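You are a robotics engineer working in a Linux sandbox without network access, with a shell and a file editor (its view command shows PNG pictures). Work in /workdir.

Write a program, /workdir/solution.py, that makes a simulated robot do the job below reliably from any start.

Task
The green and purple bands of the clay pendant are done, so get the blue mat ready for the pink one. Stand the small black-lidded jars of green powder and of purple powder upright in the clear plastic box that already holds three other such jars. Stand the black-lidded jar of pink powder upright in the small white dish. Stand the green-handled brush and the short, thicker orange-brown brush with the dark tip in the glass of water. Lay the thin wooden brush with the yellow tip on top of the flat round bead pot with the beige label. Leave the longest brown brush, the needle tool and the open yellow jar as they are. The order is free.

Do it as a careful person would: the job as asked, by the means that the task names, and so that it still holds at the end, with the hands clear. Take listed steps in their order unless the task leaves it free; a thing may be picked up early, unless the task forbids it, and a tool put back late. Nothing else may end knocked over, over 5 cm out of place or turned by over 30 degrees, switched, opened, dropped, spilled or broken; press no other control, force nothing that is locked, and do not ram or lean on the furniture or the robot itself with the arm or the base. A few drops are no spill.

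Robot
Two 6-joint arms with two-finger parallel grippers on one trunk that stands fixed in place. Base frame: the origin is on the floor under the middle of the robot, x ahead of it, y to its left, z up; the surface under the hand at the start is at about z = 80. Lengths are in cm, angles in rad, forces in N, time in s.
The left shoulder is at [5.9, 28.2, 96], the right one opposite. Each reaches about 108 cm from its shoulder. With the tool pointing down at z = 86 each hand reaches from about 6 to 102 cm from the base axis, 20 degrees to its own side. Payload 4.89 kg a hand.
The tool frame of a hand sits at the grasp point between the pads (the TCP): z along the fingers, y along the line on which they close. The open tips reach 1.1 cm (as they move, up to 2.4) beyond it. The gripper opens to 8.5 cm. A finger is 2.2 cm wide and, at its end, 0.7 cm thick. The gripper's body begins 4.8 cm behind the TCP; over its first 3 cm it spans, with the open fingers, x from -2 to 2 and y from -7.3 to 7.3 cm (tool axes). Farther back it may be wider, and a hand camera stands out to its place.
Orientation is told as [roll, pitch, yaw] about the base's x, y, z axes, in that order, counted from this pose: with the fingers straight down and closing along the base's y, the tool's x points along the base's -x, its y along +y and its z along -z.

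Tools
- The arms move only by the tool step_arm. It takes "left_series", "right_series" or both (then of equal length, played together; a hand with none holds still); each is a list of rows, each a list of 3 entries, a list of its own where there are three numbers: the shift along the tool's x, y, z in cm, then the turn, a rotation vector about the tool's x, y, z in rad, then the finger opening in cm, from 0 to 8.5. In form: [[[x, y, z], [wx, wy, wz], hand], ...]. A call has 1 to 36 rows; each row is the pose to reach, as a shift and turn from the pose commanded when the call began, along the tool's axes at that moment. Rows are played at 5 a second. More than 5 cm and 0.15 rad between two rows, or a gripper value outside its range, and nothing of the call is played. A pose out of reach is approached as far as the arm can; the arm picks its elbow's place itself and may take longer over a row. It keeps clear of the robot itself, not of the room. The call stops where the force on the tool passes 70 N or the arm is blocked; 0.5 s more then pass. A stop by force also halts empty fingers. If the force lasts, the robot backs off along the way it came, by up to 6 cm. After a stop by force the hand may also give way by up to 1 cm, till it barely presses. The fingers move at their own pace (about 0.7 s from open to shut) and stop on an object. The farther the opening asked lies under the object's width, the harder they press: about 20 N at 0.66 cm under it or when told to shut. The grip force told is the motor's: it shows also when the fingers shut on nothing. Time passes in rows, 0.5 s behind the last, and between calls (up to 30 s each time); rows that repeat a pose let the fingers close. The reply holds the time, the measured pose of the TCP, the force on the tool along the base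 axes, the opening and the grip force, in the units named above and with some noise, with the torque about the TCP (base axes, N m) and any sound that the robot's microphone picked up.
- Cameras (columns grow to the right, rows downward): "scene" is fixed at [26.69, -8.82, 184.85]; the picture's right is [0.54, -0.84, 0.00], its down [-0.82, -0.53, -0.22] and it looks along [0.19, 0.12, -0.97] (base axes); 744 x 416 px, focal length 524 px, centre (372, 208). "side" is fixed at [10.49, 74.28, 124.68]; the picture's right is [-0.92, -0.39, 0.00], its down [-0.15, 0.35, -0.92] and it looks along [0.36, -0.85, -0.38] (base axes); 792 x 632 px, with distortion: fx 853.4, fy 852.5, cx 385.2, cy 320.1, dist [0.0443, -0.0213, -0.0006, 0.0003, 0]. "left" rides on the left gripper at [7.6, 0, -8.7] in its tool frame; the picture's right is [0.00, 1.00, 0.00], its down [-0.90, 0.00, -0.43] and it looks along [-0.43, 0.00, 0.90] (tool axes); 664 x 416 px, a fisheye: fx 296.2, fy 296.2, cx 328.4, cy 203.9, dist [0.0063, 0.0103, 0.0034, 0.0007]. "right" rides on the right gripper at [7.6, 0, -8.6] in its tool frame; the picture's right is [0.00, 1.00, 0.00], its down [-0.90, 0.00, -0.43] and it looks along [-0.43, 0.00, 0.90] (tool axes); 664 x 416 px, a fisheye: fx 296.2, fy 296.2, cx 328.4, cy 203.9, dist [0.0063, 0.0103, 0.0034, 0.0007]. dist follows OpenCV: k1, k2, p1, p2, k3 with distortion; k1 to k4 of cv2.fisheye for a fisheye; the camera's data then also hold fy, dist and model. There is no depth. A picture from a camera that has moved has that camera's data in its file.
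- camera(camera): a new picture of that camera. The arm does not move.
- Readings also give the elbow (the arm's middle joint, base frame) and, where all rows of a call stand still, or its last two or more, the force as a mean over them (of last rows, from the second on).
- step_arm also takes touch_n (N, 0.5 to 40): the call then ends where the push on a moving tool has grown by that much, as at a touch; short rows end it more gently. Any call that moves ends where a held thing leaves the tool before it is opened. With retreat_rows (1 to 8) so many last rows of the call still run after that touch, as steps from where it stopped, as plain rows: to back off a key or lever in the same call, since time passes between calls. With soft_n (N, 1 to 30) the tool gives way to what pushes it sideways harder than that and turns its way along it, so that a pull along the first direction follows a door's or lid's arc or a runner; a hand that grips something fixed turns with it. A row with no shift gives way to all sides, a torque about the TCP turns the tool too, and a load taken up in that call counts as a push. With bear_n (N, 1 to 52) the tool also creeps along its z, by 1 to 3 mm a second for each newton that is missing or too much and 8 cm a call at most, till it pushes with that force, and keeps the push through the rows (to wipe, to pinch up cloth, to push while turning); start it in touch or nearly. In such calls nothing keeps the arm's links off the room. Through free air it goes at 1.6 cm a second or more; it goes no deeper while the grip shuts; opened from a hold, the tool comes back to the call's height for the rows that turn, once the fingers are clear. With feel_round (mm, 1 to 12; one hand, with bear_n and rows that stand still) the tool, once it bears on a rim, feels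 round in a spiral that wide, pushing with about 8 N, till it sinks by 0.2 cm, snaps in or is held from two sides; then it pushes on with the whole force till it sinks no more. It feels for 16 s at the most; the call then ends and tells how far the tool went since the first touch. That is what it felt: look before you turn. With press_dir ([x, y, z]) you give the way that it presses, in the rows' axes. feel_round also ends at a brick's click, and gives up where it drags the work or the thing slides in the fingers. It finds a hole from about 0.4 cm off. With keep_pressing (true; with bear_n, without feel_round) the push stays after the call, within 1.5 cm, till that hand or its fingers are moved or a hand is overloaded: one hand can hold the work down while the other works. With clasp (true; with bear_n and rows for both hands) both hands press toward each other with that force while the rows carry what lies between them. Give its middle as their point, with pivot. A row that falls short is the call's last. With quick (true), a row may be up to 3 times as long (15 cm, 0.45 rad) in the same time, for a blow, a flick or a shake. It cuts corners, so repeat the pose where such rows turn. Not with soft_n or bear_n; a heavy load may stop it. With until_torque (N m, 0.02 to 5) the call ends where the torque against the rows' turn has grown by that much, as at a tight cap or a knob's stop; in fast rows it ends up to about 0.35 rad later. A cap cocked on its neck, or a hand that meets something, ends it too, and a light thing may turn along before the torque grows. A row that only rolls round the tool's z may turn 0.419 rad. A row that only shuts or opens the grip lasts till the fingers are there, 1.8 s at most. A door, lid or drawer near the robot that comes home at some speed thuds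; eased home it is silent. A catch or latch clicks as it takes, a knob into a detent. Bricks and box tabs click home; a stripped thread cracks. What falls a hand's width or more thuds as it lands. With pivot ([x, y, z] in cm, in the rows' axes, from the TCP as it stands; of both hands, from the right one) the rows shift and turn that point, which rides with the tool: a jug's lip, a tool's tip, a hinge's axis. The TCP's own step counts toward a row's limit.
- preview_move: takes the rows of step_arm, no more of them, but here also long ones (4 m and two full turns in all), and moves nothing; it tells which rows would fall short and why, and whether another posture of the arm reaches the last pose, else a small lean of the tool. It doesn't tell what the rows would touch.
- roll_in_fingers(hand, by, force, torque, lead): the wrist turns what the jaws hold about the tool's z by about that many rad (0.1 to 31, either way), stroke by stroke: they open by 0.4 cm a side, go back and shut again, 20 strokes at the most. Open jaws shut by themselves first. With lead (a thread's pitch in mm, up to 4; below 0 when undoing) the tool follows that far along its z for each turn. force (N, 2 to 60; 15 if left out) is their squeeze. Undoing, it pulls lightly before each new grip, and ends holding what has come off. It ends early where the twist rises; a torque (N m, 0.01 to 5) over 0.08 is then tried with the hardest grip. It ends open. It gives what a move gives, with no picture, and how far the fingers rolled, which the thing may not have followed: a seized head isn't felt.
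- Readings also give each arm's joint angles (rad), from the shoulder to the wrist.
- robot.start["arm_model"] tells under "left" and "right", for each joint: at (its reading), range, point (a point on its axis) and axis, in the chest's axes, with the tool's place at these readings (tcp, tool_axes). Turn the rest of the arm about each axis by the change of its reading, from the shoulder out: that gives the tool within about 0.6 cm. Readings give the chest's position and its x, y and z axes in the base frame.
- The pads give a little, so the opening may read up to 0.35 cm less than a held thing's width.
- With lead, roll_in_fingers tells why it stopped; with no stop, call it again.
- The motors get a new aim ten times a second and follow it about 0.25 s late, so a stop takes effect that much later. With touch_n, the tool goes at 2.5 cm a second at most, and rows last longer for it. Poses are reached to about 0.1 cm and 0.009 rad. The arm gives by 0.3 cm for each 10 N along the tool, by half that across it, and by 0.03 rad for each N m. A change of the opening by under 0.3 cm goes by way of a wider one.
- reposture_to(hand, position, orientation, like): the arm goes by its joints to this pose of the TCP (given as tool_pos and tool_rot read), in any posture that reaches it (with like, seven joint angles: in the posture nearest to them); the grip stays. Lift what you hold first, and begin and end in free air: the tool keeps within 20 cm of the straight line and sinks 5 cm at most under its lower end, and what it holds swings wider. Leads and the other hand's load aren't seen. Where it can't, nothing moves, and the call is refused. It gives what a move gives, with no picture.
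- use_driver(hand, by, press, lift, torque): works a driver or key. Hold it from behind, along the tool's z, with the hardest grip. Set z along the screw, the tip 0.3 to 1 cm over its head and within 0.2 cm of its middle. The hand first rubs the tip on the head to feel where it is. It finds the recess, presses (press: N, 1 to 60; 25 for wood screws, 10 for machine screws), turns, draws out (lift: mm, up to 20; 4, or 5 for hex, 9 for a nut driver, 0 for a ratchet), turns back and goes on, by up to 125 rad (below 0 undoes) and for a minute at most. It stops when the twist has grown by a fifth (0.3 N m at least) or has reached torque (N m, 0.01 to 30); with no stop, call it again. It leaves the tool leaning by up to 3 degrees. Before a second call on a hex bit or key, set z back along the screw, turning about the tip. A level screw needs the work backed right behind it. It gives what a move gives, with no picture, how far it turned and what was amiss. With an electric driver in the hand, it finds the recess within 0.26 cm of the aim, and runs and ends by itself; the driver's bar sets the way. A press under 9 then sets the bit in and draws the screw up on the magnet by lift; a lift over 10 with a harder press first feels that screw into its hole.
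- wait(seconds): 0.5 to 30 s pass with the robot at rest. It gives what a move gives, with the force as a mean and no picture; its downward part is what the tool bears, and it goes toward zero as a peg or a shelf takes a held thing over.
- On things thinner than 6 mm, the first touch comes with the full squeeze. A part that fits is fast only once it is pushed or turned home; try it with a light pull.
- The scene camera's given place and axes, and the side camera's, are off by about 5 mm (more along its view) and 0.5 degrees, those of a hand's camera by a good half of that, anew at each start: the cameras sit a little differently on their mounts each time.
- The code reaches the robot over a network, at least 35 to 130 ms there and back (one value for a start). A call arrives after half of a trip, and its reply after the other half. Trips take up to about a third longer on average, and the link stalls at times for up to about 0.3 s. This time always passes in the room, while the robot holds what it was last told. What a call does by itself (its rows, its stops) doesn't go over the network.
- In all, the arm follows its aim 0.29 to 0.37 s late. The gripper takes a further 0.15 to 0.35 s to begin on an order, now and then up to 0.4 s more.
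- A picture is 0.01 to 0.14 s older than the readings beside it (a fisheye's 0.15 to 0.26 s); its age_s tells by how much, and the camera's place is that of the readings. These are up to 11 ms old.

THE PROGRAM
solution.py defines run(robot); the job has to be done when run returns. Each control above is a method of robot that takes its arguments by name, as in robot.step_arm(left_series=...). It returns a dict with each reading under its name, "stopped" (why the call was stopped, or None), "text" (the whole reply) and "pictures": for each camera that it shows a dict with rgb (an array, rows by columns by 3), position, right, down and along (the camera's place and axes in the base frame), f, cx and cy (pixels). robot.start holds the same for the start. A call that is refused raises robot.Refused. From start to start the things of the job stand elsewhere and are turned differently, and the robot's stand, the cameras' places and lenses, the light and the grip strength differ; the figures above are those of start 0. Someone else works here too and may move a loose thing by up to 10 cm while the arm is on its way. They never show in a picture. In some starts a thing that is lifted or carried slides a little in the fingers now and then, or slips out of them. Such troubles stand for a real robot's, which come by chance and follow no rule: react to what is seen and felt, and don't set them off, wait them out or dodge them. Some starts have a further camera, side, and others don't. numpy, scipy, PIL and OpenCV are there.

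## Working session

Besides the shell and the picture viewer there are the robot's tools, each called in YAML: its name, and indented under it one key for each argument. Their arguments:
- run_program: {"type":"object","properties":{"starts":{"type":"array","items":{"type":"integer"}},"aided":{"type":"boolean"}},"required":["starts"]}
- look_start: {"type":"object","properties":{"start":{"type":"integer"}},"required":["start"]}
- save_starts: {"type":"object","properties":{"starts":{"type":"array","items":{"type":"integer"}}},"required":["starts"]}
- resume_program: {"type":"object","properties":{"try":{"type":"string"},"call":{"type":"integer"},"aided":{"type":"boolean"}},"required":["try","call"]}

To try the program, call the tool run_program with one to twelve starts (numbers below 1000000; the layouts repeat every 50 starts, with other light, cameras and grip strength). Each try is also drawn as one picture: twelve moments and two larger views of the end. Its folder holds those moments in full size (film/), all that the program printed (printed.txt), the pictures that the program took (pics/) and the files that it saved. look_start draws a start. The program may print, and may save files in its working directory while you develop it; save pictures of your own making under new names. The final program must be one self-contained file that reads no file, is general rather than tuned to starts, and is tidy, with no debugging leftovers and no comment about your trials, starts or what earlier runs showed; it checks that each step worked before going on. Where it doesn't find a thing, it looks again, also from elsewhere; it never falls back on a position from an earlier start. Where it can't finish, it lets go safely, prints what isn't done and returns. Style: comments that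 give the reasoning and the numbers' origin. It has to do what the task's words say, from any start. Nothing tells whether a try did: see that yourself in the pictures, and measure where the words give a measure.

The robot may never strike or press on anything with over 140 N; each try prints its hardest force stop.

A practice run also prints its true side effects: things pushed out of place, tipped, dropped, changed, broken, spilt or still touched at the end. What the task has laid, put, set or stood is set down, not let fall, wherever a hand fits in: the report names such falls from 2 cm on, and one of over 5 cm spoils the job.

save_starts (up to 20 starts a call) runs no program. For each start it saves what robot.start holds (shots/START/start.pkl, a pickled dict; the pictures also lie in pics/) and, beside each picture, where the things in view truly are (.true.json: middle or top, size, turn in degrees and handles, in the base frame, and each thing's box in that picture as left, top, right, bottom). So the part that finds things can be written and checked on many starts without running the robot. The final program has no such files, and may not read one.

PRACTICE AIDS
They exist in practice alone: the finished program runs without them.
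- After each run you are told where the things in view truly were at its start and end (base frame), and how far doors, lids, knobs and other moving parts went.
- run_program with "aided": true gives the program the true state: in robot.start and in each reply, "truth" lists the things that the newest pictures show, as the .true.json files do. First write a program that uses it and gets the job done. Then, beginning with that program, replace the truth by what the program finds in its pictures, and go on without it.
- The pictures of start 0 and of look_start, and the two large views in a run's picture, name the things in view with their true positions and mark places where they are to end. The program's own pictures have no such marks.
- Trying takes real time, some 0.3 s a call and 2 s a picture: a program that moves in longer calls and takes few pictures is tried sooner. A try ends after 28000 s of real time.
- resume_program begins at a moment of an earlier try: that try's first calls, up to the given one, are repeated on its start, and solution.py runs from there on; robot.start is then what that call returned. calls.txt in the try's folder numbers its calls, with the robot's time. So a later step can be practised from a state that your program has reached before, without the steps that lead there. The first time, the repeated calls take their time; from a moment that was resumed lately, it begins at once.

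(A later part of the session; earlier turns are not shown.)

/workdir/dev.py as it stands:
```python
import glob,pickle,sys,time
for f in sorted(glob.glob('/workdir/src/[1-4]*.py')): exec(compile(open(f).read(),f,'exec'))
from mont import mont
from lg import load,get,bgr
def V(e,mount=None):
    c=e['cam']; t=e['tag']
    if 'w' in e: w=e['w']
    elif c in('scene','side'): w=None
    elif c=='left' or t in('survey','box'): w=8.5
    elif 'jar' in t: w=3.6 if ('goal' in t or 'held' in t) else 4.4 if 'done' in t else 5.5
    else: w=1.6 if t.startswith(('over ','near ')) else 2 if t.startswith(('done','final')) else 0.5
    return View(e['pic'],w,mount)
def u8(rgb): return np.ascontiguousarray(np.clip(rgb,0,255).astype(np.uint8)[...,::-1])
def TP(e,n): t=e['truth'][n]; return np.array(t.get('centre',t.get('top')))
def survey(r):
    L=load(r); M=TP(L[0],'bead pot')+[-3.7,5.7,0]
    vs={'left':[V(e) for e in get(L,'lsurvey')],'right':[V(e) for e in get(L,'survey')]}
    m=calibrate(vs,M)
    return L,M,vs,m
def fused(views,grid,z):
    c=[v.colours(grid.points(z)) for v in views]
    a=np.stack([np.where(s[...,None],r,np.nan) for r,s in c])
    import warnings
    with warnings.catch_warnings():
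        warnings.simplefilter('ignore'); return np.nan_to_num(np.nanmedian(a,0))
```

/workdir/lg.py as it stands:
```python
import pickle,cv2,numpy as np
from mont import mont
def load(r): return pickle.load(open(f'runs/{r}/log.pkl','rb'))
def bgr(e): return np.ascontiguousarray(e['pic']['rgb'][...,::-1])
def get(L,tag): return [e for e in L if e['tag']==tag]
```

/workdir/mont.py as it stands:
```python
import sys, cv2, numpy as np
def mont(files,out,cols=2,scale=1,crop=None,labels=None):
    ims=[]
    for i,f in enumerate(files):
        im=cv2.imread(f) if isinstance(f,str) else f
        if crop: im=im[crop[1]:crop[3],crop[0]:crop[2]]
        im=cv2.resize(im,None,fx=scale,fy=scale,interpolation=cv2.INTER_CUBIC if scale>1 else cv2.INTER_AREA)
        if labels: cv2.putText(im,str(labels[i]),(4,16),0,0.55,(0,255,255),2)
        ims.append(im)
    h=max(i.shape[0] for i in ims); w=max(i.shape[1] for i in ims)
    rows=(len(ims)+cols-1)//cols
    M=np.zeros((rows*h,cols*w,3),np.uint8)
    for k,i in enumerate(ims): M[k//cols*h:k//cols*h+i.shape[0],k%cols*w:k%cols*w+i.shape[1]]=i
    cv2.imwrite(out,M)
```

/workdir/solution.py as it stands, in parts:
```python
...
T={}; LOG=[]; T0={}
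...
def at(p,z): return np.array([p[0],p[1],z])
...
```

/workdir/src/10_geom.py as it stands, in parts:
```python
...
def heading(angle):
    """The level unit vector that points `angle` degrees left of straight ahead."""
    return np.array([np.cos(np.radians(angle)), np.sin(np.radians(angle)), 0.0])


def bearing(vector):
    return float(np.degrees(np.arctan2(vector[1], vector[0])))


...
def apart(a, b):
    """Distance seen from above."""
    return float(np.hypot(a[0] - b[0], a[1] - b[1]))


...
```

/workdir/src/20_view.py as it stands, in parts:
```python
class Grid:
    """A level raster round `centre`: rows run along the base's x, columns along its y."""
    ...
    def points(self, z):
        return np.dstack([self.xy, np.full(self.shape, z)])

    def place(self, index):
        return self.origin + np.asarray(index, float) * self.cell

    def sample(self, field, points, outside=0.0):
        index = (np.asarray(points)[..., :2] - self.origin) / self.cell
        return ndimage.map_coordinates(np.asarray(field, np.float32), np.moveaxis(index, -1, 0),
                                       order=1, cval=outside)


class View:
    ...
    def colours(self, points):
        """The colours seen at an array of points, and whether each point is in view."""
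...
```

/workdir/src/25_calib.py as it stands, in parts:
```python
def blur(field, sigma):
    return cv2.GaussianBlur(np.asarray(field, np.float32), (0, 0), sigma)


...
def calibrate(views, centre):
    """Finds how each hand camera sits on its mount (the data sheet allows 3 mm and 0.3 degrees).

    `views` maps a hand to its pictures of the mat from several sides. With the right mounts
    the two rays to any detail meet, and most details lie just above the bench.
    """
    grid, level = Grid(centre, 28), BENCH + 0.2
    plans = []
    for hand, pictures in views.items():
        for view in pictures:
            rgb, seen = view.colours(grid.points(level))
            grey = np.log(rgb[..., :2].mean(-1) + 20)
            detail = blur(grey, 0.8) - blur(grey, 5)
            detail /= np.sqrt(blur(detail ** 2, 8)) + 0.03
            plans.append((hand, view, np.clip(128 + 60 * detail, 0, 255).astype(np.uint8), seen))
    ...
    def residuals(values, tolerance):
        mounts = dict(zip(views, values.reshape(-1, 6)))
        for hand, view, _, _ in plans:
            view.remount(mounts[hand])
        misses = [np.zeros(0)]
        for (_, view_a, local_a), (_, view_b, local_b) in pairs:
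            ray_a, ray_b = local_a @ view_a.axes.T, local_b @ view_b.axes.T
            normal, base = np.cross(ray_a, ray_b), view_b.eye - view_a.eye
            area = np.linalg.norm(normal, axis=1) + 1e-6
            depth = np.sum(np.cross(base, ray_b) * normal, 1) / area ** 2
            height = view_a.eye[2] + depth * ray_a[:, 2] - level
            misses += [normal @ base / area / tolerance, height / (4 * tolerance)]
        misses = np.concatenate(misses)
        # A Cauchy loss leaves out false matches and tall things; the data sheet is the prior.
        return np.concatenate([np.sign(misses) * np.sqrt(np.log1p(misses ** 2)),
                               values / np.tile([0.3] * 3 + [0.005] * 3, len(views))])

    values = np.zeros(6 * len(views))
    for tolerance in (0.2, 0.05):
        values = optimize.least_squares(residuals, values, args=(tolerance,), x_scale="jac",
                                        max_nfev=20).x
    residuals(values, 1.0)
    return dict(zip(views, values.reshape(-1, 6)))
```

View /workdir/v/a.png

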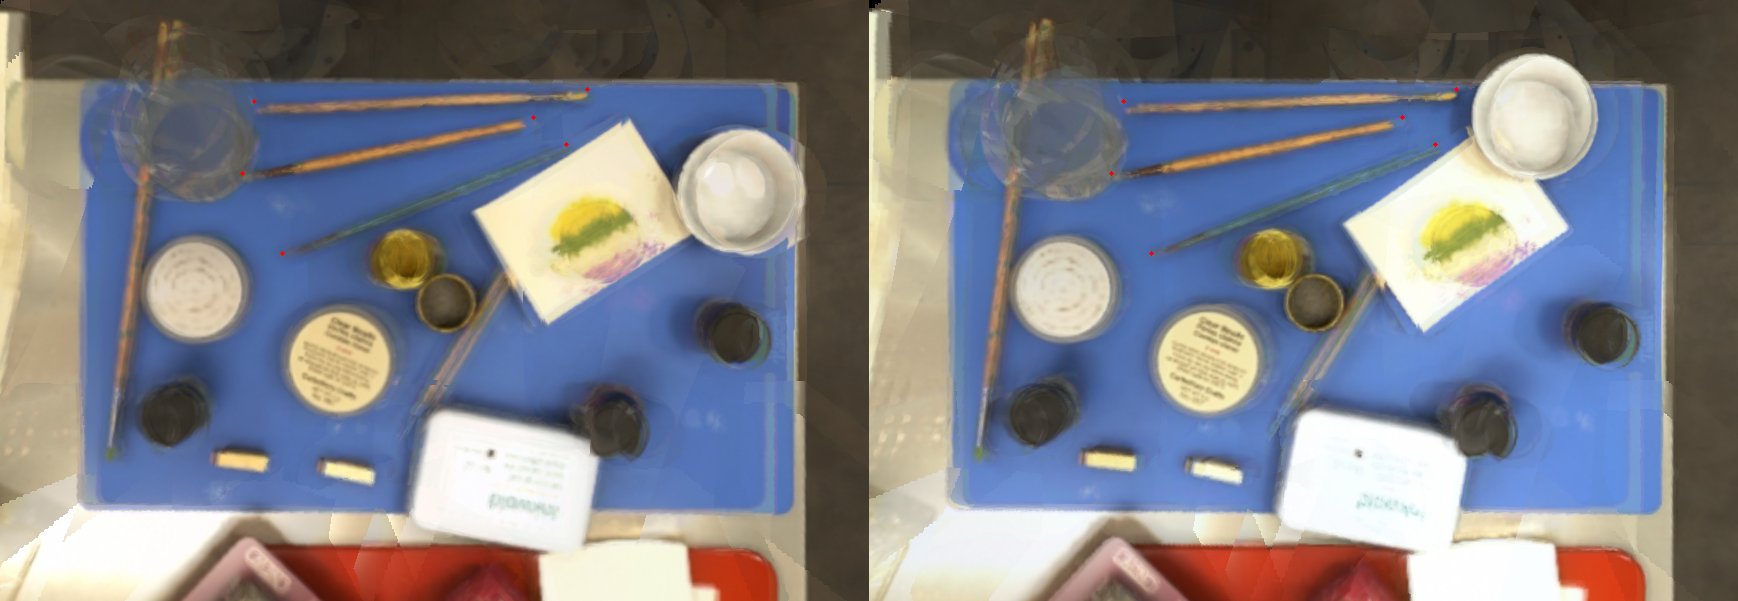

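```bash
cd /workdir; python3 - <<'E'
s=open('src/25_calib.py').read()
s=s.replace("""            ray_a, ray_b = local_a @ view_a.axes.T, local_b @ view_b.axes.T
            normal, base = np.cross(ray_a, ray_b), view_b.eye - view_a.eye
            area = np.linalg.norm(normal, axis=1) + 1e-6
            depth = np.sum(np.cross(base, ray_b) * normal, 1) / area ** 2
            height = view_a.eye[2] + depth * ray_a[:, 2] - level
            misses += [normal @ base / area / tolerance, height / (4 * tolerance)]
""","""            normal = np.cross(local_a @ view_a.axes.T, local_b @ view_b.axes.T)
            gap = normal @ (view_b.eye - view_a.eye) / (np.linalg.norm(normal, axis=1) + 1e-6)
            misses.append(gap / tolerance)
""").replace("level = Grid(centre, 28), BENCH + 0.2","level = Grid(centre, 28), BENCH + 0.6").replace("    residuals(values, 1.0)\n","    residuals(values, 1.0)\n    global DBG; DBG=pairs\n")
open('src/25_calib.py','w').write(s)
E
python3 -c "
import dev
from dev import *
np.set_printoptions(precision=3,suppress=True,linewidth=200)
ims=[]
for r in (0,1,3,7):
    t=time.time(); L,M,vs,m=survey(f'005_start{r}'); print(r,m,time.time()-t)
    H=[];G=[]
    for (_,a,la),(_,b,lb) in dev.DBG:
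        ra,rb=la@a.axes.T,lb@b.axes.T; n=np.cross(ra,rb); base=b.eye-a.eye; ar=np.linalg.norm(n,axis=1)
        d=np.sum(np.cross(base,rb)*n,1)/ar**2; g=n@base/ar; ok=(abs(g)<0.06)&(ar>0.3); H+=list((a.eye[2]+d*ra[:,2])[ok]); G+=list(g)
    print(len(G),np.median(np.abs(G)),np.histogram(H,np.arange(79.5,82.5,0.1))[0])
    if r in (0,7):
      g=Grid(M,(18,26),0.06)
      im=u8(fused(vs['left']+vs['right'],g,80.4))
      for n in ('thin','short','round'):
        t=L[0]['truth'][n+' paint brush']; c=np.array(t['centre']); u=heading(t['yaw'])*t['size'][0]/2
        for p in (c+u,c-u):
            i=(p[:2]-g.origin)/g.cell; cv2.circle(im,(int(round(i[1])),int(round(i[0]))),2,(0,0,255),-1)
      ims.append(im)
mont(ims,'v/a.png',2,1)
"
```

```text
0 {'left': array([-0.037, -0.252,  0.159,  0.005, -0.   , -0.003]), 'right': array([-0.05 ,  0.032, -0.345, -0.002, -0.005, -0.003])} 3.586735963821411
1133 0.01933739238196039 [  7  38  30  26  24  26  14  14   5  12   2   3   7  14  11 113  92  10   2   1   0   0   0   0   0   0   0   0   0]
1 {'left': array([-0.08 , -0.034, -0.202, -0.001,  0.002, -0.002]), 'right': array([ 0.158, -0.028,  0.238,  0.005,  0.005, -0.001])} 4.111854553222656
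1037 0.022399443281127467 [  1   7  27  24  26  30  17  20   8   8   9   4   1   4  15   8 108  88   7   2   2   0   0   0   0   0   0   0   3]
3 {'left': array([ 0.051,  0.098, -0.32 ,  0.002, -0.001, -0.002]), 'right': array([-0.027,  0.075,  0.379,  0.001, -0.003, -0.001])} 5.372992515563965
1157 0.02191918639810327 [  0   0   1   5  15  28  26  37  31  14  14  17   8   4   0   3  22  14  21 188  17   4   0   0   0   0   0   0   0]
7 {'left': array([-0.026, -0.012, -0.13 ,  0.001,  0.004, -0.004]), 'right': array([ 0.023, -0.145,  0.552, -0.004, -0.004,  0.004])} 4.972646951675415
1115 0.025140997347698014 [  8  34  28  43  26  13  16  13   7   4   4   2   9   9  33 137  43  10   6   0   0   0   0   0   0   0   0   0   2]
```

View /workdir/v/a.png

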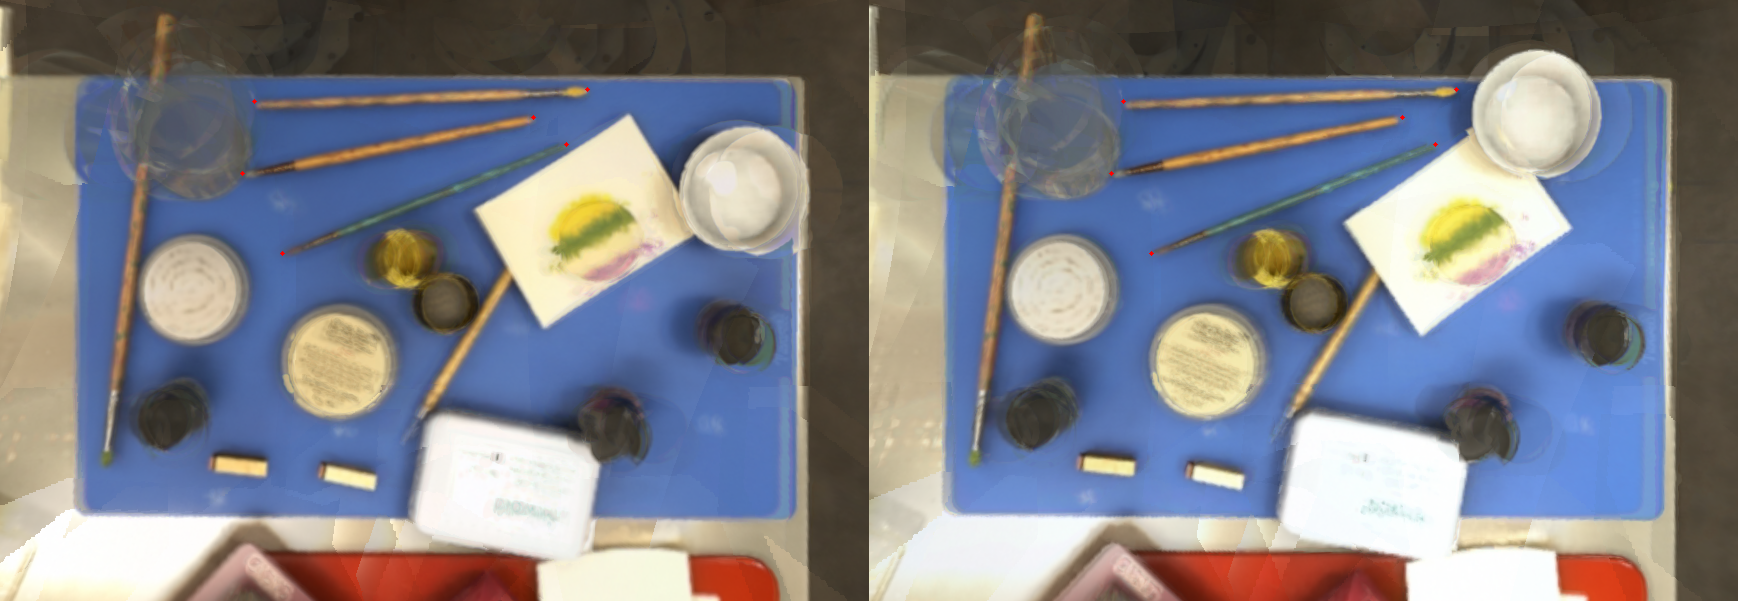

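```bash
cd /workdir; sed -i '/global DBG/d' src/25_calib.py; cat > src/30_round.py <<'E'
def edges(views, grid, z, floor=2.0):
    """The views' edges laid onto the level z and added up, and how many views see each cell.

    An edge is a complex number of twice its normal's angle, so dark-to-light and light-to-dark
    agree. Only outlines that really lie at this height fall on the same cells in all views.
    Each is scaled by the contrast near it, down to `floor` grey levels a cell (the grain).
    """
    total, count = np.zeros(grid.shape, np.complex64), np.zeros(grid.shape, np.float32)
    for view in views:
        rgb, seen = view.colours(grid.points(z))
        along_x, along_y = np.gradient(blur(rgb, 0.7), axis=(0, 1))
        field = ((along_x + 1j * along_y) ** 2).mean(-1)
        strength = np.abs(field)
        total += seen * field / (0.5 * strength + blur(strength, 2.5) + floor ** 2)
        count += seen
    return total, count


def peaks(score, grid, spacing, least, most=12):
    """The best local maxima of a score, as (value, place), refined between the cells."""
    top = (score == ndimage.maximum_filter(score, int(2 * spacing / grid.cell) + 1)) & (score > least)
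    found = []
    for index in sorted(map(tuple, np.argwhere(top[1:-1, 1:-1]) + 1), key=lambda i: -score[i])[:most]:
        row, column = index
        fine = [0.5 * (a - c) / min(a - 2 * b + c, -1e-9)
                for a, b, c in (score[row - 1:row + 2, column], score[row, column - 1:column + 2])]
        found.append((float(score[index]), grid.place(np.add(index, fine))))
    return found


def circles(views, grid, radius, z, least=0.15):
    """Level circles of this radius at this height, as (share of the outline seen, centre)."""
    field, count = edges(views, grid, z)
    offset = Grid((0, 0), radius + 0.4, grid.cell).xy
    spoke = offset[..., 0] + 1j * offset[..., 1]
    ring = np.exp(-0.5 * ((np.abs(spoke) - radius) / 0.07) ** 2)
    ring /= ring.sum()
    match = fftconvolve(field, ring * np.exp(-2j * np.angle(spoke)), "same").real
    # A circle of which the views together show less than half cannot score in full.
    score = match / np.maximum(fftconvolve(count, ring, "same"), 0.5 * len(views))
    return [(value, at(place, z)) for value, place in peaks(score, grid, 1.0, least)]
E
cat >> dev.py <<'E'
import os
def csurvey(r):
    f=f'/workdir/v/{r}.mount'
    if os.path.exists(f):
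        m=pickle.load(open(f,'rb')); L=load(r); M=TP(L[0],'bead pot')+[-3.7,5.7,0]
        return L,M,{'left':[V(e,m['left']) for e in get(L,'lsurvey')],'right':[V(e,m['right']) for e in get(L,'survey')]},m
    x=survey(r); pickle.dump(x[3],open(f,'wb')); return x
np.set_printoptions(precision=2,suppress=True,linewidth=200)
E
python3 -c "
from dev import *
for r in (0,3):
    L,M,vs,m=csurvey(f'005_start{r}'); vv=vs['left']+vs['right']; g=Grid(M,(22,30))
    for n,rs,z in (('pink mica jar',(1.7,1.8,1.9),83.7),('mixing dish',(3.3,3.4,3.5,3.6),82.8),('water cup',(3.1,3.2,3.3,3.4),87.7),('bead pot',(2.7,2.8,2.9,3.0,3.3),81.45)):
      for rad in rs:
        t=time.time(); c=circles(vv,g,rad,z); print(r,n,rad,' '.join('%.2f@%s'%(v,(p-TP(L[0],n))[:2]) for v,p in c[:6 if 'jar' in n else 3]),round(time.time()-t,1))
"
```

```text
0 pink mica jar 1.7 0.63@[-5.3   6.69] 0.56@[ -0.61 -25.95] 0.51@[-0.21  0.04] 0.30@[ -9.62 -12.49] 0.24@[ 11.41 -22.01] 0.24@[-12.29   6.89] 1.1
0 pink mica jar 1.8 0.54@[-5.3   6.64] 0.45@[ -0.76 -25.87] 0.42@[-0.26  0.03] 0.29@[ -9.52 -11.89] 0.27@[ -9.34 -13.08] 0.26@[-13.17   6.74] 0.9
0 pink mica jar 1.9 0.44@[-5.47  6.42] 0.39@[ -0.82 -25.7 ] 0.38@[-0.48 -0.07] 0.29@[-13.05   6.69] 0.25@[ -9.41 -11.72] 0.25@[ -9.41 -13.25] 1.1
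0 mixing dish 3.3 0.51@[-0.13 -0.03] 0.35@[  5.68 -31.59] 0.31@[  9.36 -22.38] 1.4
0 mixing dish 3.4 0.55@[-0.01 -0.16] 0.32@[  5.58 -31.55] 0.29@[  9.19 -22.3 ] 1.6
0 mixing dish 3.5 0.69@[ 0.11 -0.13] 0.29@[  5.5  -31.51] 0.28@[  9.09 -22.39] 1.4
0 mixing dish 3.6 0.63@[ 0.11 -0.12] 0.27@[  9.02 -22.52] 0.24@[  5.   -31.71] 1.1
0 water cup 3.1 0.43@[0.15 0.39] 0.17@[7.7  0.27] 0.17@[12.59  7.65] 1.0
0 water cup 3.2 0.48@[0.14 0.35] 0.17@[17.38 14.03] 0.17@[ 2.67 29.92] 1.1
0 water cup 3.3 0.45@[0.17 0.22] 0.18@[ 2.6  29.93] 0.17@[ 2.69 31.56] 1.0
0 water cup 3.4 0.39@[0.23 0.19] 0.17@[ 2.65 31.52] 0.17@[25.9   2.31] 1.0
0 bead pot 2.7 0.52@[-4.3  -8.61] 0.46@[-10.1   23.31] 0.41@[0.22 0.09] 1.0
0 bead pot 2.8 0.62@[-4.32 -8.67] 0.51@[-0.16 -0.02] 0.44@[-9.67 23.65] 1.0
0 bead pot 2.9 0.69@[-0.07  0.01] 0.59@[-4.46 -8.32] 0.49@[-9.48 23.51] 1.1
0 bead pot 3.0 0.75@[-0.07  0.09] 0.63@[-4.51 -8.46] 0.49@[-9.47 23.63] 1.0
0 bead pot 3.3 0.50@[-9.8  23.64] 0.48@[0.27 0.09] 0.48@[-4.34 -8.62] 1.0
3 pink mica jar 1.7 0.70@[-5.27  6.73] 0.67@[ -0.55 -25.99] 0.66@[-0.05 -0.01] 0.41@[ -9.31 -12.81] 0.25@[-16.23   3.1 ] 0.25@[  5.82 -38.28] 1.0
3 pink mica jar 1.8 0.64@[-5.27  6.71] 0.60@[ -0.6 -25.9] 0.58@[-0.13 -0.06] 0.40@[ -9.31 -12.91] 0.27@[-15.92   2.4 ] 0.27@[-17.25   2.84] 0.9
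3 pink mica jar 1.9 0.49@[-5.37  6.55] 0.47@[ -0.7  -25.84] 0.45@[-0.3  -0.02] 0.34@[ -9.42 -13.03] 0.30@[-16.01   2.42] 0.25@[  5.81 -38.74] 0.8
3 mixing dish 3.3 0.50@[-0.23 -0.24] 0.37@[  9.91 -27.28] 0.31@[ 13.62 -18.24] 0.8
3 mixing dish 3.4 0.63@[-0.12 -0.09] 0.33@[  9.76 -27.22] 0.31@[ 14.4  -18.74] 0.8
3 mixing dish 3.5 0.75@[ 0.01 -0.05] 0.30@[ 13.35 -18.2 ] 0.29@[  9.66 -27.18] 0.8
3 mixing dish 3.6 0.83@[ 0.06 -0.04] 0.29@[ 13.56 -18.78] 0.29@[ 13.61 -17.71] 0.8
3 water cup 3.1 0.50@[0.13 0.17] 0.22@[ 0.77 28.62] 0.19@[17.39 14.01] 1.0
3 water cup 3.2 0.54@[0.   0.27] 0.19@[ 0.77 28.76] 0.17@[17.5  14.01] 0.8
3 water cup 3.3 0.63@[-0.01  0.18] 0.18@[12.5   7.32] 0.17@[ 0.81 28.92] 1.0
3 water cup 3.4 0.62@[0.08 0.19] 0.18@[25.51  4.13] 0.17@[26.72  3.1 ] 0.9
3 bead pot 2.7 0.53@[-4.25 -8.61] 0.45@[-14.09  19.12] 0.44@[0.32 0.09] 0.9
3 bead pot 2.8 0.74@[-4.31 -8.66] 0.51@[-0.18  0.06] 0.45@[-13.92  19.34] 1.2
3 bead pot 2.9 0.81@[-0.01  0.01] 0.70@[-4.38 -8.64] 0.44@[-13.88  19.08] 0.7
3 bead pot 3.0 0.94@[ 0. -0.] 0.66@[-4.53 -8.61] 0.46@[-14.17  19.71] 0.8
3 bead pot 3.3 0.56@[-0.2  -0.31] 0.51@[-4.42 -8.13] 0.40@[-14.26  19.08] 0.8
```

```bash
cd /workdir; python3 -c "
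from dev import *
rows=[]
for r in (0,1,3,7):
    L,M,vs,m=csurvey(f'005_start{r}'); vv=vs['left']+vs['right']
    for n in ('green','purple','pink'):
        c=TP(L[0],n+' mica jar'); row=[]
        near=V(get(L,'near '+n+' mica jar')[0],m['right']); over=V(get(L,'over '+n+' mica jar')[0],m['right'])
        for v in vv+[over,near]:
            a=np.radians(bearing(v.eye-c)+np.linspace(-70,70,90)); z=np.linspace(83.7,80.1,60)
            P=np.stack([c[0]+1.72*np.cos(a)[None]+0*z[:,None],c[1]+1.72*np.sin(a)[None]+0*z[:,None],z[:,None]+0*a[None]],-1)
            rgb,s=v.colours(P); im=u8(255*(rgb/255)**0.75*s[...,None]); cv2.putText(im,'%d'%np.degrees(np.arctan2(apart(v.eye,c),v.eye[2]-81)),(2,12),0,0.4,(0,255,255)); row.append(np.pad(im,((1,1),(2,2),(0,0))))
        rows.append(np.hstack(row))
cv2.imwrite('v/a.png',cv2.resize(np.vstack(rows),None,fx=1.3,fy=1.3))
"
```

```text
(no output)
```

View /workdir/v/a.png

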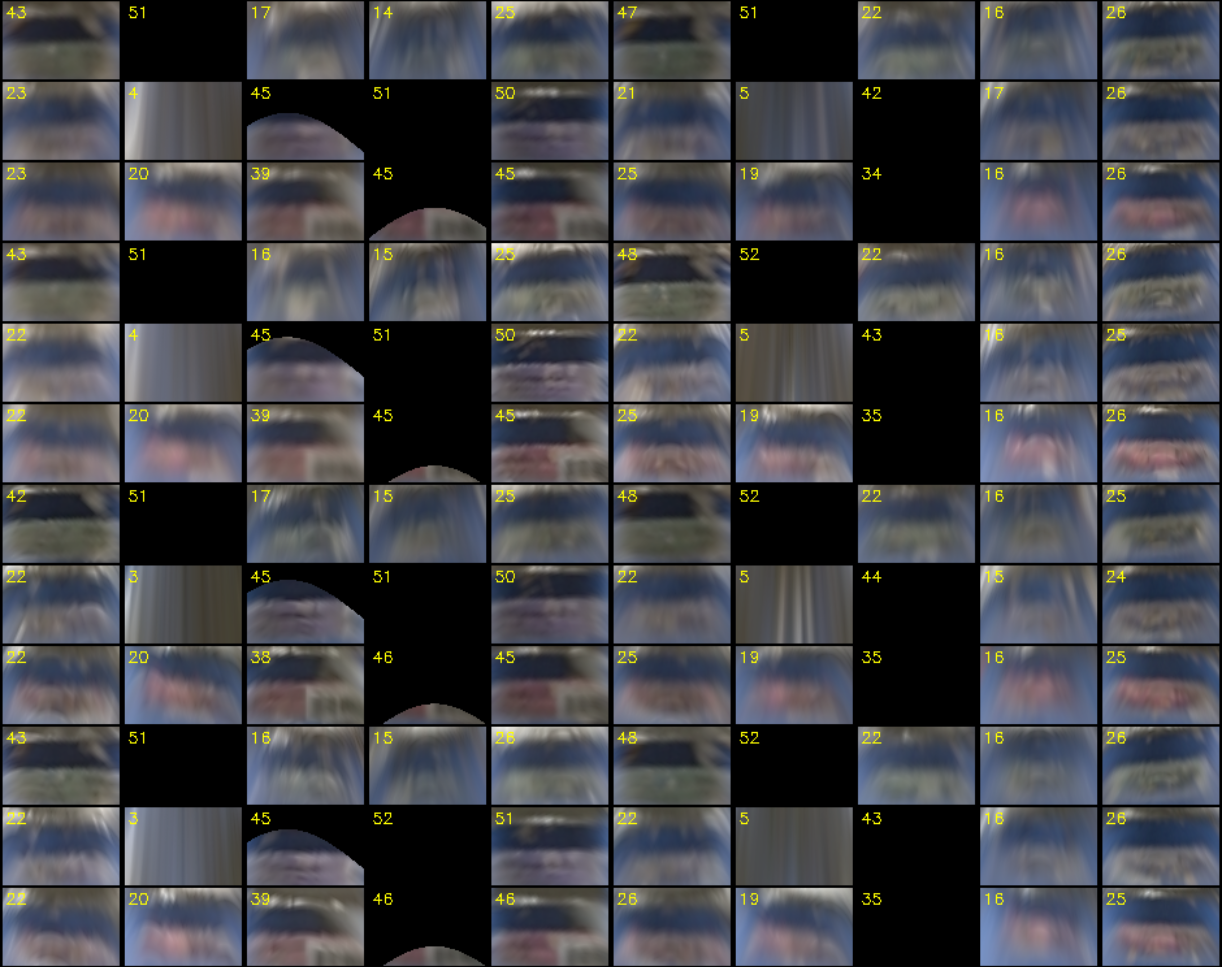

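```bash
cd /workdir; cat > src/32_colour.py <<'E'
def tints(rgb):
    """Log colour ratios, which do not depend on exposure, and the log brightness.

    warm: red over blue (wood +0.8, the mat -0.9); green: green over red and blue;
    rosy: red over green.
    """
    red, green, blue = np.moveaxis(np.log(rgb + 8.0), -1, 0)
    return np.stack([red - blue, 2 * green - red - blue, red - green, (red + green + blue) / 3], -1)


WARM, GREEN, ROSY, BRIGHT = range(4)


def middle(values, seen):
    """The median over the views (the first axis) that see each point; 0 where none does."""
    seen = np.broadcast_to(seen.reshape(seen.shape + (1,) * (values.ndim - seen.ndim)), values.shape)
    ranked, count = np.sort(np.where(seen, values, np.inf), 0), seen.sum(0, keepdims=True)
    low, high = (np.take_along_axis(ranked, np.maximum(i, 0), 0)[0] for i in ((count - 1) // 2, count // 2))
    return np.where(count[0] > 0, (low + high) / 2, 0).astype(np.float32)


def tints_at(views, points):
    """The tints of an array of points in each view, and which views see them."""
    shots = [view.colours(points) for view in views]
    return np.stack([tints(rgb) for rgb, _ in shots]), np.stack([seen for _, seen in shots])


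def disc(centre, radius, cell=0.2):
    """Points that cover a level disc."""
    offset = Grid((0, 0), radius, cell).points(0.0).reshape(-1, 3)
    return centre + offset[np.linalg.norm(offset, axis=1) <= radius]
E
python3 -c "
from dev import *
rows=[]
for r in (0,1,3,7):
    L,M,vs,m=csurvey(f'005_start{r}'); vv=vs['left']+vs['right']; b=M-[53.5,7.3,80.7]
    for n,c in [(n,TP(L[0],n+' mica jar')) for n in ('green','purple','pink')]+[('yellow',b+[51.1,5.5,81.8]),('gold',b+[63.8,-26.5,81.8])]:
        S=[];Ld=[]
        for v in (vv if n!='gold' else [V(e,m['right']) for e in get(L,'box')]):
            if apart(v.eye,c)<0.33*(v.eye[2]-81): continue
            ring=np.array([at(c,0)+1.72*heading(bearing(v.eye-c)+a) for a in range(-40,41,8)])
            for zs,out in (((80.8,81.1,81.4,81.7),S),((82.7,83.0),Ld)):
                rgb,s=v.colours(ring[None]+np.array(zs)[:,None,None]*UP); out.append(tints(rgb)[s])
        S=np.concatenate(S); Ld=np.concatenate(Ld)
        t,s=tints_at(vv,disc(at(c,83.7),1.3))
        print(r,n,len(S),'band',np.median(S,0),'rosy25/75',np.percentile(S[:,2],[25,75]),'lidside',np.median(Ld,0),'top',np.median(middle(t,s),0))
    for n,z,rad in (('bead pot',81.45,2.5),('mixing dish',80.6,2)):
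        t,s=tints_at(vv,disc(at(TP(L[0],n),z),rad)); print(r,n,np.median(middle(t,s),0))
    t,s=tints_at(vv,disc(b+[52.9,-7.2,81.3],2.5)); print(r,'glitter',np.median(middle(t,s),0))
    t,s=tints_at(vv,disc(b+[56,18,80.1],1.5)); print(r,'mat',np.median(middle(t,s),0))
    if r in(0,1):
     for n,c,y in [(n,TP(L[0],n+' paint brush'),L[0]['truth'][n+' paint brush']['yaw']) for n in('thin','short','round')]+[('long',b+[49.9,-10.8,80.5],-7),('needle',b+[56.8,8.8,80.5],-32)]:
        s_=np.arange(-16,16,0.04); o=np.arange(-1,1.01,0.04)
        P=at(c,80.45)+s_[None,:,None]*heading(y)+o[:,None,None]*heading(y+90)
        t,s=tints_at(vv,P); t[...,3]-=t[:,[5,45],:,3].mean(1,keepdims=True); f=middle(t,s)
        im=u8(middle(np.stack([v.colours(P)[0] for v in vv]),s))
        pl=np.zeros((110,800,3),np.uint8); pl[70]=80; pl[:,::25]=40; pl[:,400]=100
        ridge=f[22:29].mean(0)-(f[10]+f[40])/2
        for k,col in enumerate([(0,128,255),(0,255,0),(200,100,255),(255,255,255)]):
            cv2.polylines(pl,[np.column_stack([np.arange(800),70-35*ridge[:,k]]).astype(np.int32)],False,col)
        rows.append(np.vstack([im,pl]))
cv2.imwrite('v/a.png',np.hstack([np.vstack(rows[:5]),np.vstack(rows[5:])]))
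"
```

```text
0 green 176 band [ 0.04  0.12 -0.05  4.14] rosy25/75 [-0.07 -0.02] lidside [-0.02 -0.06  0.01  3.87] top [0.22 0.06 0.07 4.02]
0 purple 173 band [-0.05 -0.2   0.08  4.27] rosy25/75 [0.04 0.11] lidside [-0.1  -0.08 -0.02  3.88] top [0.25 0.11 0.07 4.02]
0 pink 292 band [ 0.14 -0.23  0.17  4.27] rosy25/75 [0.1  0.23] lidside [-0.11 -0.08 -0.02  3.97] top [0.25 0.07 0.08 4.12]
0 yellow 264 band [0.73 0.44 0.13 4.54] rosy25/75 [0.11 0.15] lidside [1.12 0.78 0.18 4.66] top [1.55 1.02 0.26 4.26]
0 gold 88 band [0.28 0.09 0.1  4.47] rosy25/75 [0.08 0.12] lidside [0.27 0.1  0.08 4.24] top [0.35 0.13 0.11 3.81]
0 bead pot [0.43 0.21 0.11 5.21]
0 mixing dish [0.15 0.07 0.04 5.42]
0 glitter [0.18 0.06 0.06 5.32]
0 mat [-0.67 -0.13 -0.27  4.87]Traceback (most recent call last):
  File "<string>", line 24, in <module>
    t,s=tints_at(vv,P); t[...,3]-=t[:,[5,45],:,3].mean(1,keepdims=True); f=middle(t,s)
                        ^^^^^^^^^^^^^^^^^^^^^^^^^^^^^^^^^^^^^^^^^^^^^^^
ValueError: operands could not be broadcast together with shapes (8,51,800) (2,1,800) (8,51,800) 
```

View /workdir/v/a.png

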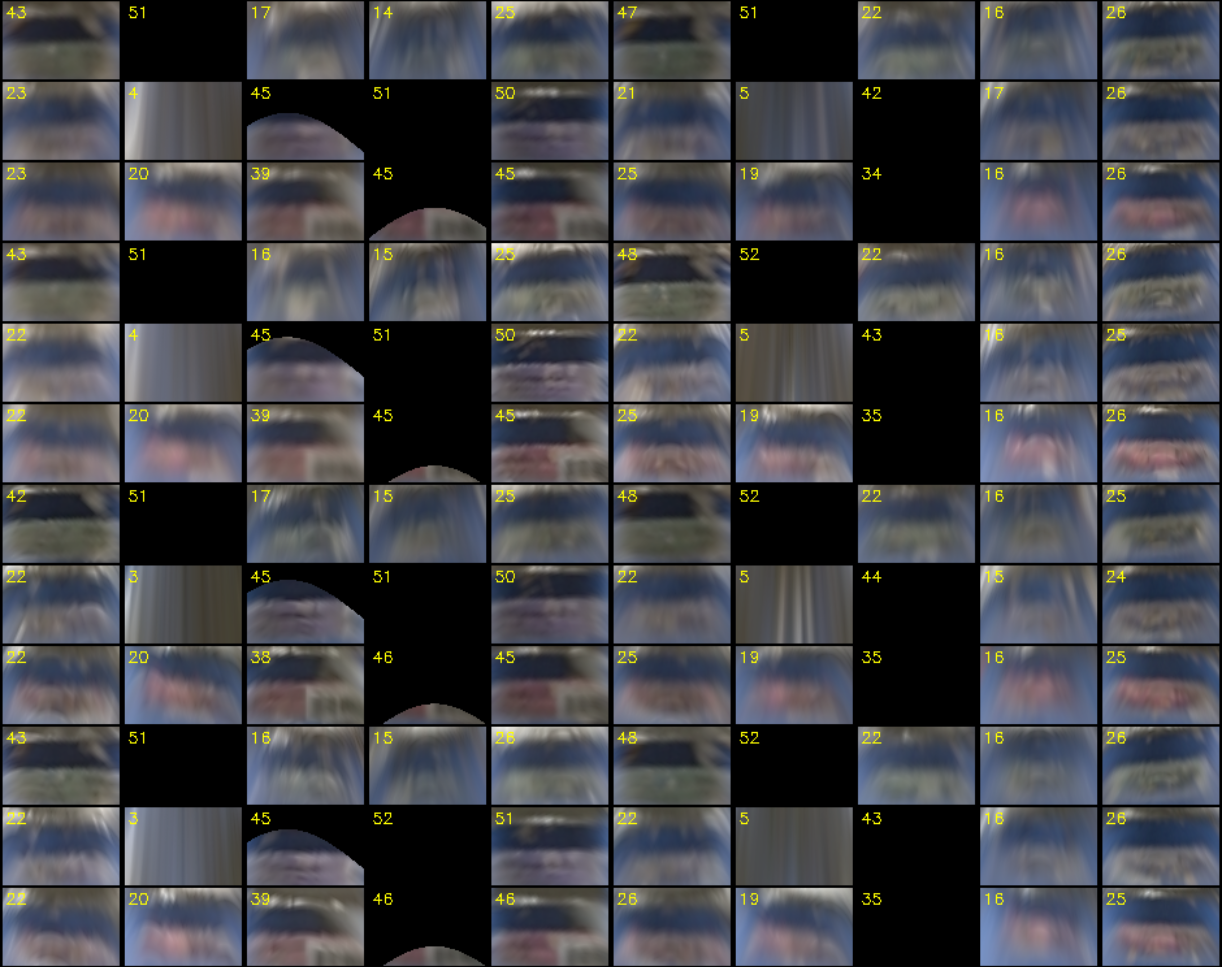

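```bash
cd /workdir; rm v/a.png; python3 -c "
from dev import *
rows=[]
for r in (0,1,3,7):
    L,M,vs,m=csurvey(f'005_start{r}'); vv=vs['left']+vs['right']; b=M-[53.5,7.3,80.7]
    out=[]
    for v in vv:
        t=tints(v.rgb); k=(t[...,0]<-0.4)&(v.clear>0); out.append(np.median(t[k],0))
    print(r,'mat per view',np.array(out).T.round(2).tolist())
    for n,c in [(n,TP(L[0],n+' mica jar')) for n in ('green','purple','pink')]+[('gold',b+[63.8,-26.5,81.8])]:
        S=[]
        for v in (vv if n!='gold' else [V(e,m['right']) for e in get(L,'box')]):
            if apart(v.eye,c)<0.33*(v.eye[2]-81): continue
            ring=np.array([at(c,0)+1.72*heading(bearing(v.eye-c)+a) for a in range(-40,41,8)])
            rgb,s=v.colours(ring[None]+np.array((80.8,81.1,81.4,81.7))[:,None,None]*UP); S.append(tints(rgb)[s])
        S=np.concatenate(S)
        print(r,n,len(S),'band',np.median(S,0),'rosy25/75',np.percentile(S[:,2],[25,75]))
    o=[]
    for p,rad in ((at(TP(L[0],'bead pot'),81.45),2.5),(at(TP(L[0],'mixing dish'),80.6),2),(b+[52.9,-7.2,81.3],2.5)):
        t,s=tints_at(vv,disc(p,rad)); o.append(np.median(middle(t,s),0))
    print(r,'pot dish glitter',*o)
    if r in(0,1):
     for n,c,y in [(n,TP(L[0],n+' paint brush'),L[0]['truth'][n+' paint brush']['yaw']) for n in('thin','short','round')]+[('long',b+[49.9,-10.8,80.5],-7),('needle',b+[56.8,8.8,80.5],-32)]:
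        s_=np.arange(-16,16,0.04); o=np.arange(-1,1.01,0.04)
        P=at(c,80.45)+s_[None,:,None]*heading(y)+o[:,None,None]*heading(y+90)
        t,s=tints_at(vv,P); t[...,3]-=np.array(out)[:,3,None,None]; f=middle(t,s)
        im=u8(middle(np.stack([v.colours(P)[0] for v in vv]),s))
        pl=np.zeros((120,800,3),np.uint8); pl[70]=80; pl[:,::25]=40; pl[:,400]=100
        ridge=f[23:28].mean(0)
        for k,col in enumerate([(0,128,255),(0,255,0),(200,100,255),(255,255,255)]):
            cv2.polylines(pl,[np.column_stack([np.arange(800),70-50*ridge[:,k]]).astype(np.int32)],False,col)
        rows.append(np.vstack([im,pl]))
cv2.imwrite('v/a.png',np.hstack([np.vstack(rows[:5]),np.vstack(rows[5:])]))
" | sed -E 's/([0-9]\.[0-9]{2})[0-9]+/\1/g'
```

```text
0 mat per view [[-0.60, -0.62, -0.58, -0.68, -0.68, -0.68, -0.69, -0.68], [-0.14, -0.12, -0.14, -0.14, -0.14, -0.14, -0.14, -0.14], [-0.23, -0.23, -0.21, -0.27, -0.27, -0.27, -0.28, -0.27], [4.73, 4.90, 4.78, 4.71, 4.75, 4.67, 4.69, 4.76]]
0 green 176 band [ 0.04  0.12 -0.05  4.14] rosy25/75 [-0.07 -0.02]
0 purple 173 band [-0.05 -0.2   0.08  4.27] rosy25/75 [0.04 0.11]
0 pink 292 band [ 0.14 -0.23  0.17  4.27] rosy25/75 [0.1  0.23]
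0 gold 88 band [0.28 0.09 0.1  4.47] rosy25/75 [0.08 0.12]
0 pot dish glitter [0.43 0.21 0.11 5.21] [0.15 0.07 0.04 5.42] [0.18 0.06 0.06 5.32]
1 mat per view [[-0.58, -0.61, -0.58, -0.62, -0.61, -0.62, -0.62, -0.63], [-0.14, -0.12, -0.14, -0.14, -0.14, -0.12, -0.12, -0.12], [-0.23, -0.23, -0.21, -0.23, -0.23, -0.25, -0.25, -0.25], [4.88, 4.96, 4.88, 4.75, 4.88, 4.86, 4.92, 4.76]]
1 green 176 band [ 0.12  0.12 -0.    4.36] rosy25/75 [-0.02  0.01]
1 purple 176 band [ 0.   -0.17  0.09  4.49] rosy25/75 [0.06 0.12]
1 pink 267 band [ 0.17 -0.22  0.18  4.54] rosy25/75 [0.12 0.24]
1 gold 88 band [0.33 0.08 0.12 4.57] rosy25/75 [0.1  0.14]
1 pot dish glitter [0.46 0.22 0.12 5.32] [0.14 0.08 0.02 5.52] [0.22 0.07 0.07 5.4 ]
3 mat per view [[-0.62, -0.66, -0.62, -0.64, -0.62, -0.62, -0.64, -0.64], [-0.10, -0.09, -0.10, -0.12, -0.11, -0.11, -0.10, -0.11], [-0.25, -0.28, -0.25, -0.25, -0.25, -0.25, -0.27, -0.27], [4.76, 4.86, 4.73, 4.67, 4.78, 4.73, 4.82, 4.75]]
3 green 176 band [ 0.12  0.15 -0.02  4.2 ] rosy25/75 [-0.03  0.  ]
3 purple 176 band [-0.03 -0.15  0.08  4.34] rosy25/75 [0.05 0.11]
3 pink 271 band [ 0.17 -0.19  0.17  4.38] rosy25/75 [0.11 0.25]
3 gold 88 band [0.32 0.09 0.11 4.51] rosy25/75 [0.1  0.13]
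3 pot dish glitter [0.45 0.24 0.11 5.22] [0.19 0.1  0.04 5.4 ] [0.21 0.09 0.06 5.28]
7 mat per view [[-0.63, -0.67, -0.63, -0.72, -0.69, -0.69, -0.72, -0.70], [-0.12, -0.11, -0.12, -0.11, -0.10, -0.10, -0.10, -0.10], [-0.25, -0.27, -0.25, -0.30, -0.28, -0.28, -0.31, -0.30], [4.86, 5.03, 4.84, 4.73, 4.90, 4.78, 4.90, 4.80]]
7 green 176 band [ 0.02  0.12 -0.05  4.34] rosy25/75 [-0.08 -0.03]
7 purple 176 band [-0.08 -0.19  0.04  4.41] rosy25/75 [-0.01  0.07]
7 pink 271 band [ 0.08 -0.22  0.14  4.49] rosy25/75 [0.08 0.19]
7 gold 88 band [0.25 0.09 0.08 4.56] rosy25/75 [0.06 0.09]
7 pot dish glitter [0.36 0.22 0.07 5.31] [0.1  0.07 0.01 5.46] [0.13 0.06 0.03 5.39]
```

View /workdir/v/a.png

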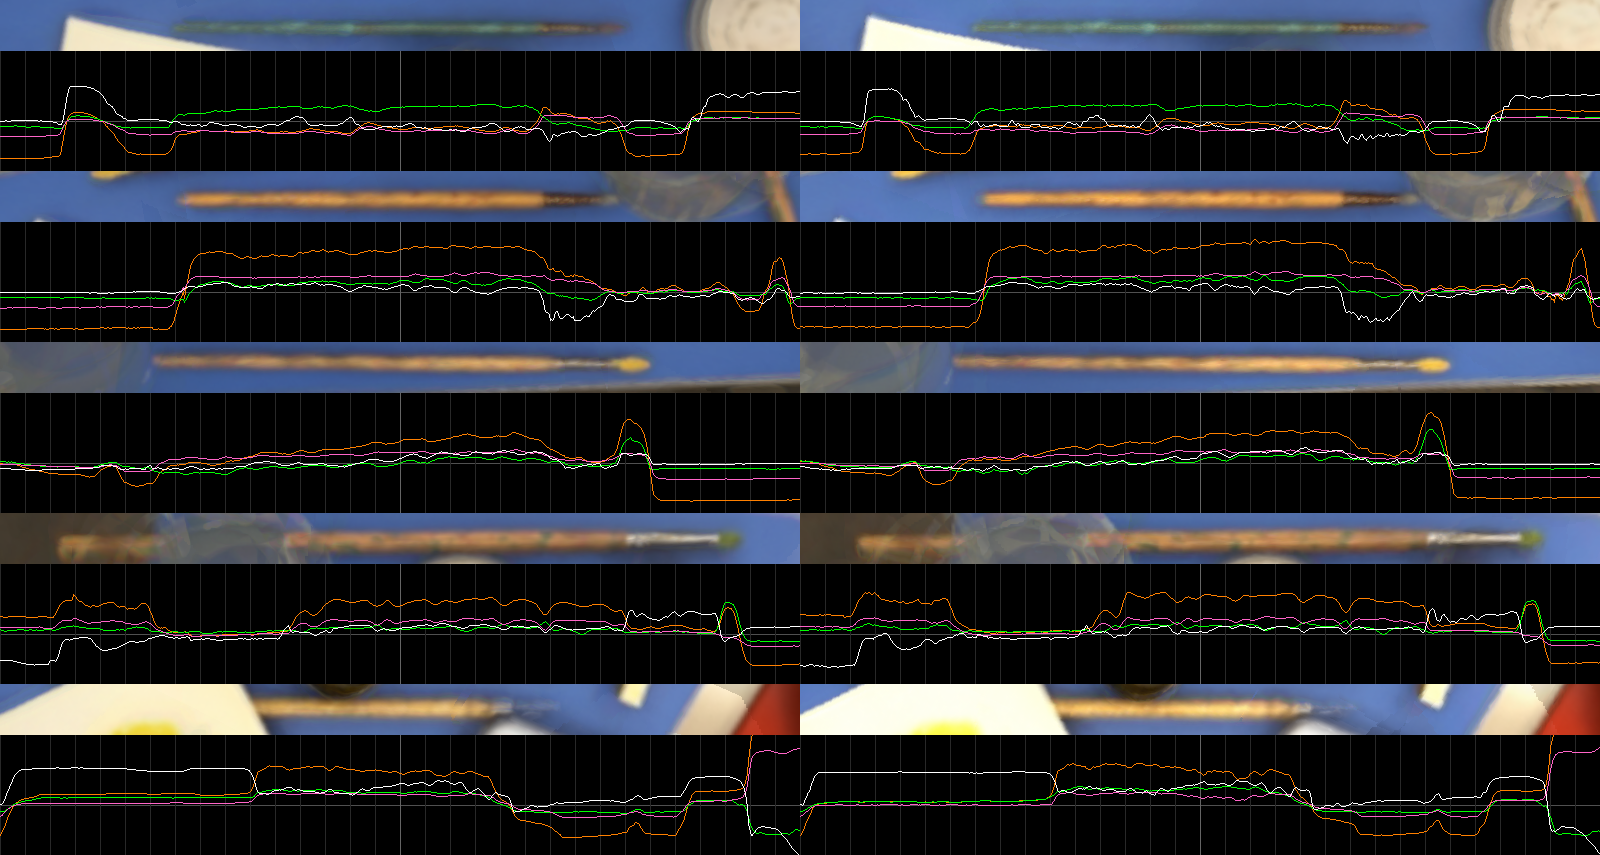

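```bash
cd /workdir; rm v/a.png; python3 -c "
from dev import *
ims=[]
for r in (0,7):
    L,M,vs,m=csurvey(f'005_start{r}'); vv=[V(e,m['right']) for e in get(L,'box')]+[V(e,m['right']) for e in get(L,'over goal green mica jar')[:0]]; c=TP(L[0],'clear pigment box')
    g=Grid(c,(15,15),0.07)
    ims.append(u8(fused(vv,g,82.5)))
    for z in (80.1,83.3):
        f,n=edges(vv,g,z); f=f/np.maximum(n,1)
        hsv=np.dstack([(np.angle(f)%(2*np.pi))*90/np.pi,np.full(g.shape,200),np.clip(abs(f)*300,0,255)]).astype(np.uint8)
        ims.append(cv2.cvtColor(hsv,cv2.COLOR_HSV2BGR))
    for z in (80.1,82.9,83.1,83.3,83.5,83.7):
        f,n=edges(vv,g,z); f=f/np.maximum(n,1); o=[]
        for a,ha,hb in ((-116,7.5,5),(64,7.5,5),(-26,5.5,7),(154,5.5,7)):
            s=np.arange(ha,ha+2,0.05); P=c+s[:,None,None]*heading(a)+np.linspace(-hb,hb,100)[None,:,None]*heading(a+90)
            p=g.sample((f*np.exp(-2j*np.radians(a))).real,P).mean(1); o.append('%.2f@%.2f'%(p.max(),s[p.argmax()]))
        print(r,z,o)
mont(ims,'v/a.png',3,1.15)
"
```

```text
0 80.1 ['0.40@8.70', '0.27@7.70', '0.27@5.80', '0.28@6.40']
0 82.9 ['0.45@8.10', '0.30@8.35', '0.38@6.40', '0.43@6.05']
0 83.1 ['0.39@8.10', '0.40@8.25', '0.47@6.30', '0.43@6.05']
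0 83.3 ['0.36@8.05', '0.38@8.15', '0.53@6.20', '0.44@6.05']
0 83.5 ['0.37@8.05', '0.43@8.00', '0.54@6.10', '0.42@6.00']
0 83.7 ['0.33@8.05', '0.33@7.95', '0.44@6.00', '0.41@6.00']
7 80.1 ['0.37@8.85', '0.30@7.65', '0.24@6.60', '0.26@6.40']
7 82.9 ['0.42@8.10', '0.28@8.35', '0.44@6.30', '0.40@6.05']
7 83.1 ['0.41@8.10', '0.38@8.20', '0.48@6.25', '0.46@6.05']
7 83.3 ['0.38@8.10', '0.44@8.10', '0.54@6.15', '0.48@6.05']
7 83.5 ['0.36@8.10', '0.44@7.95', '0.52@6.10', '0.47@6.05']
7 83.7 ['0.36@8.05', '0.39@7.90', '0.42@5.95', '0.46@6.05']
```

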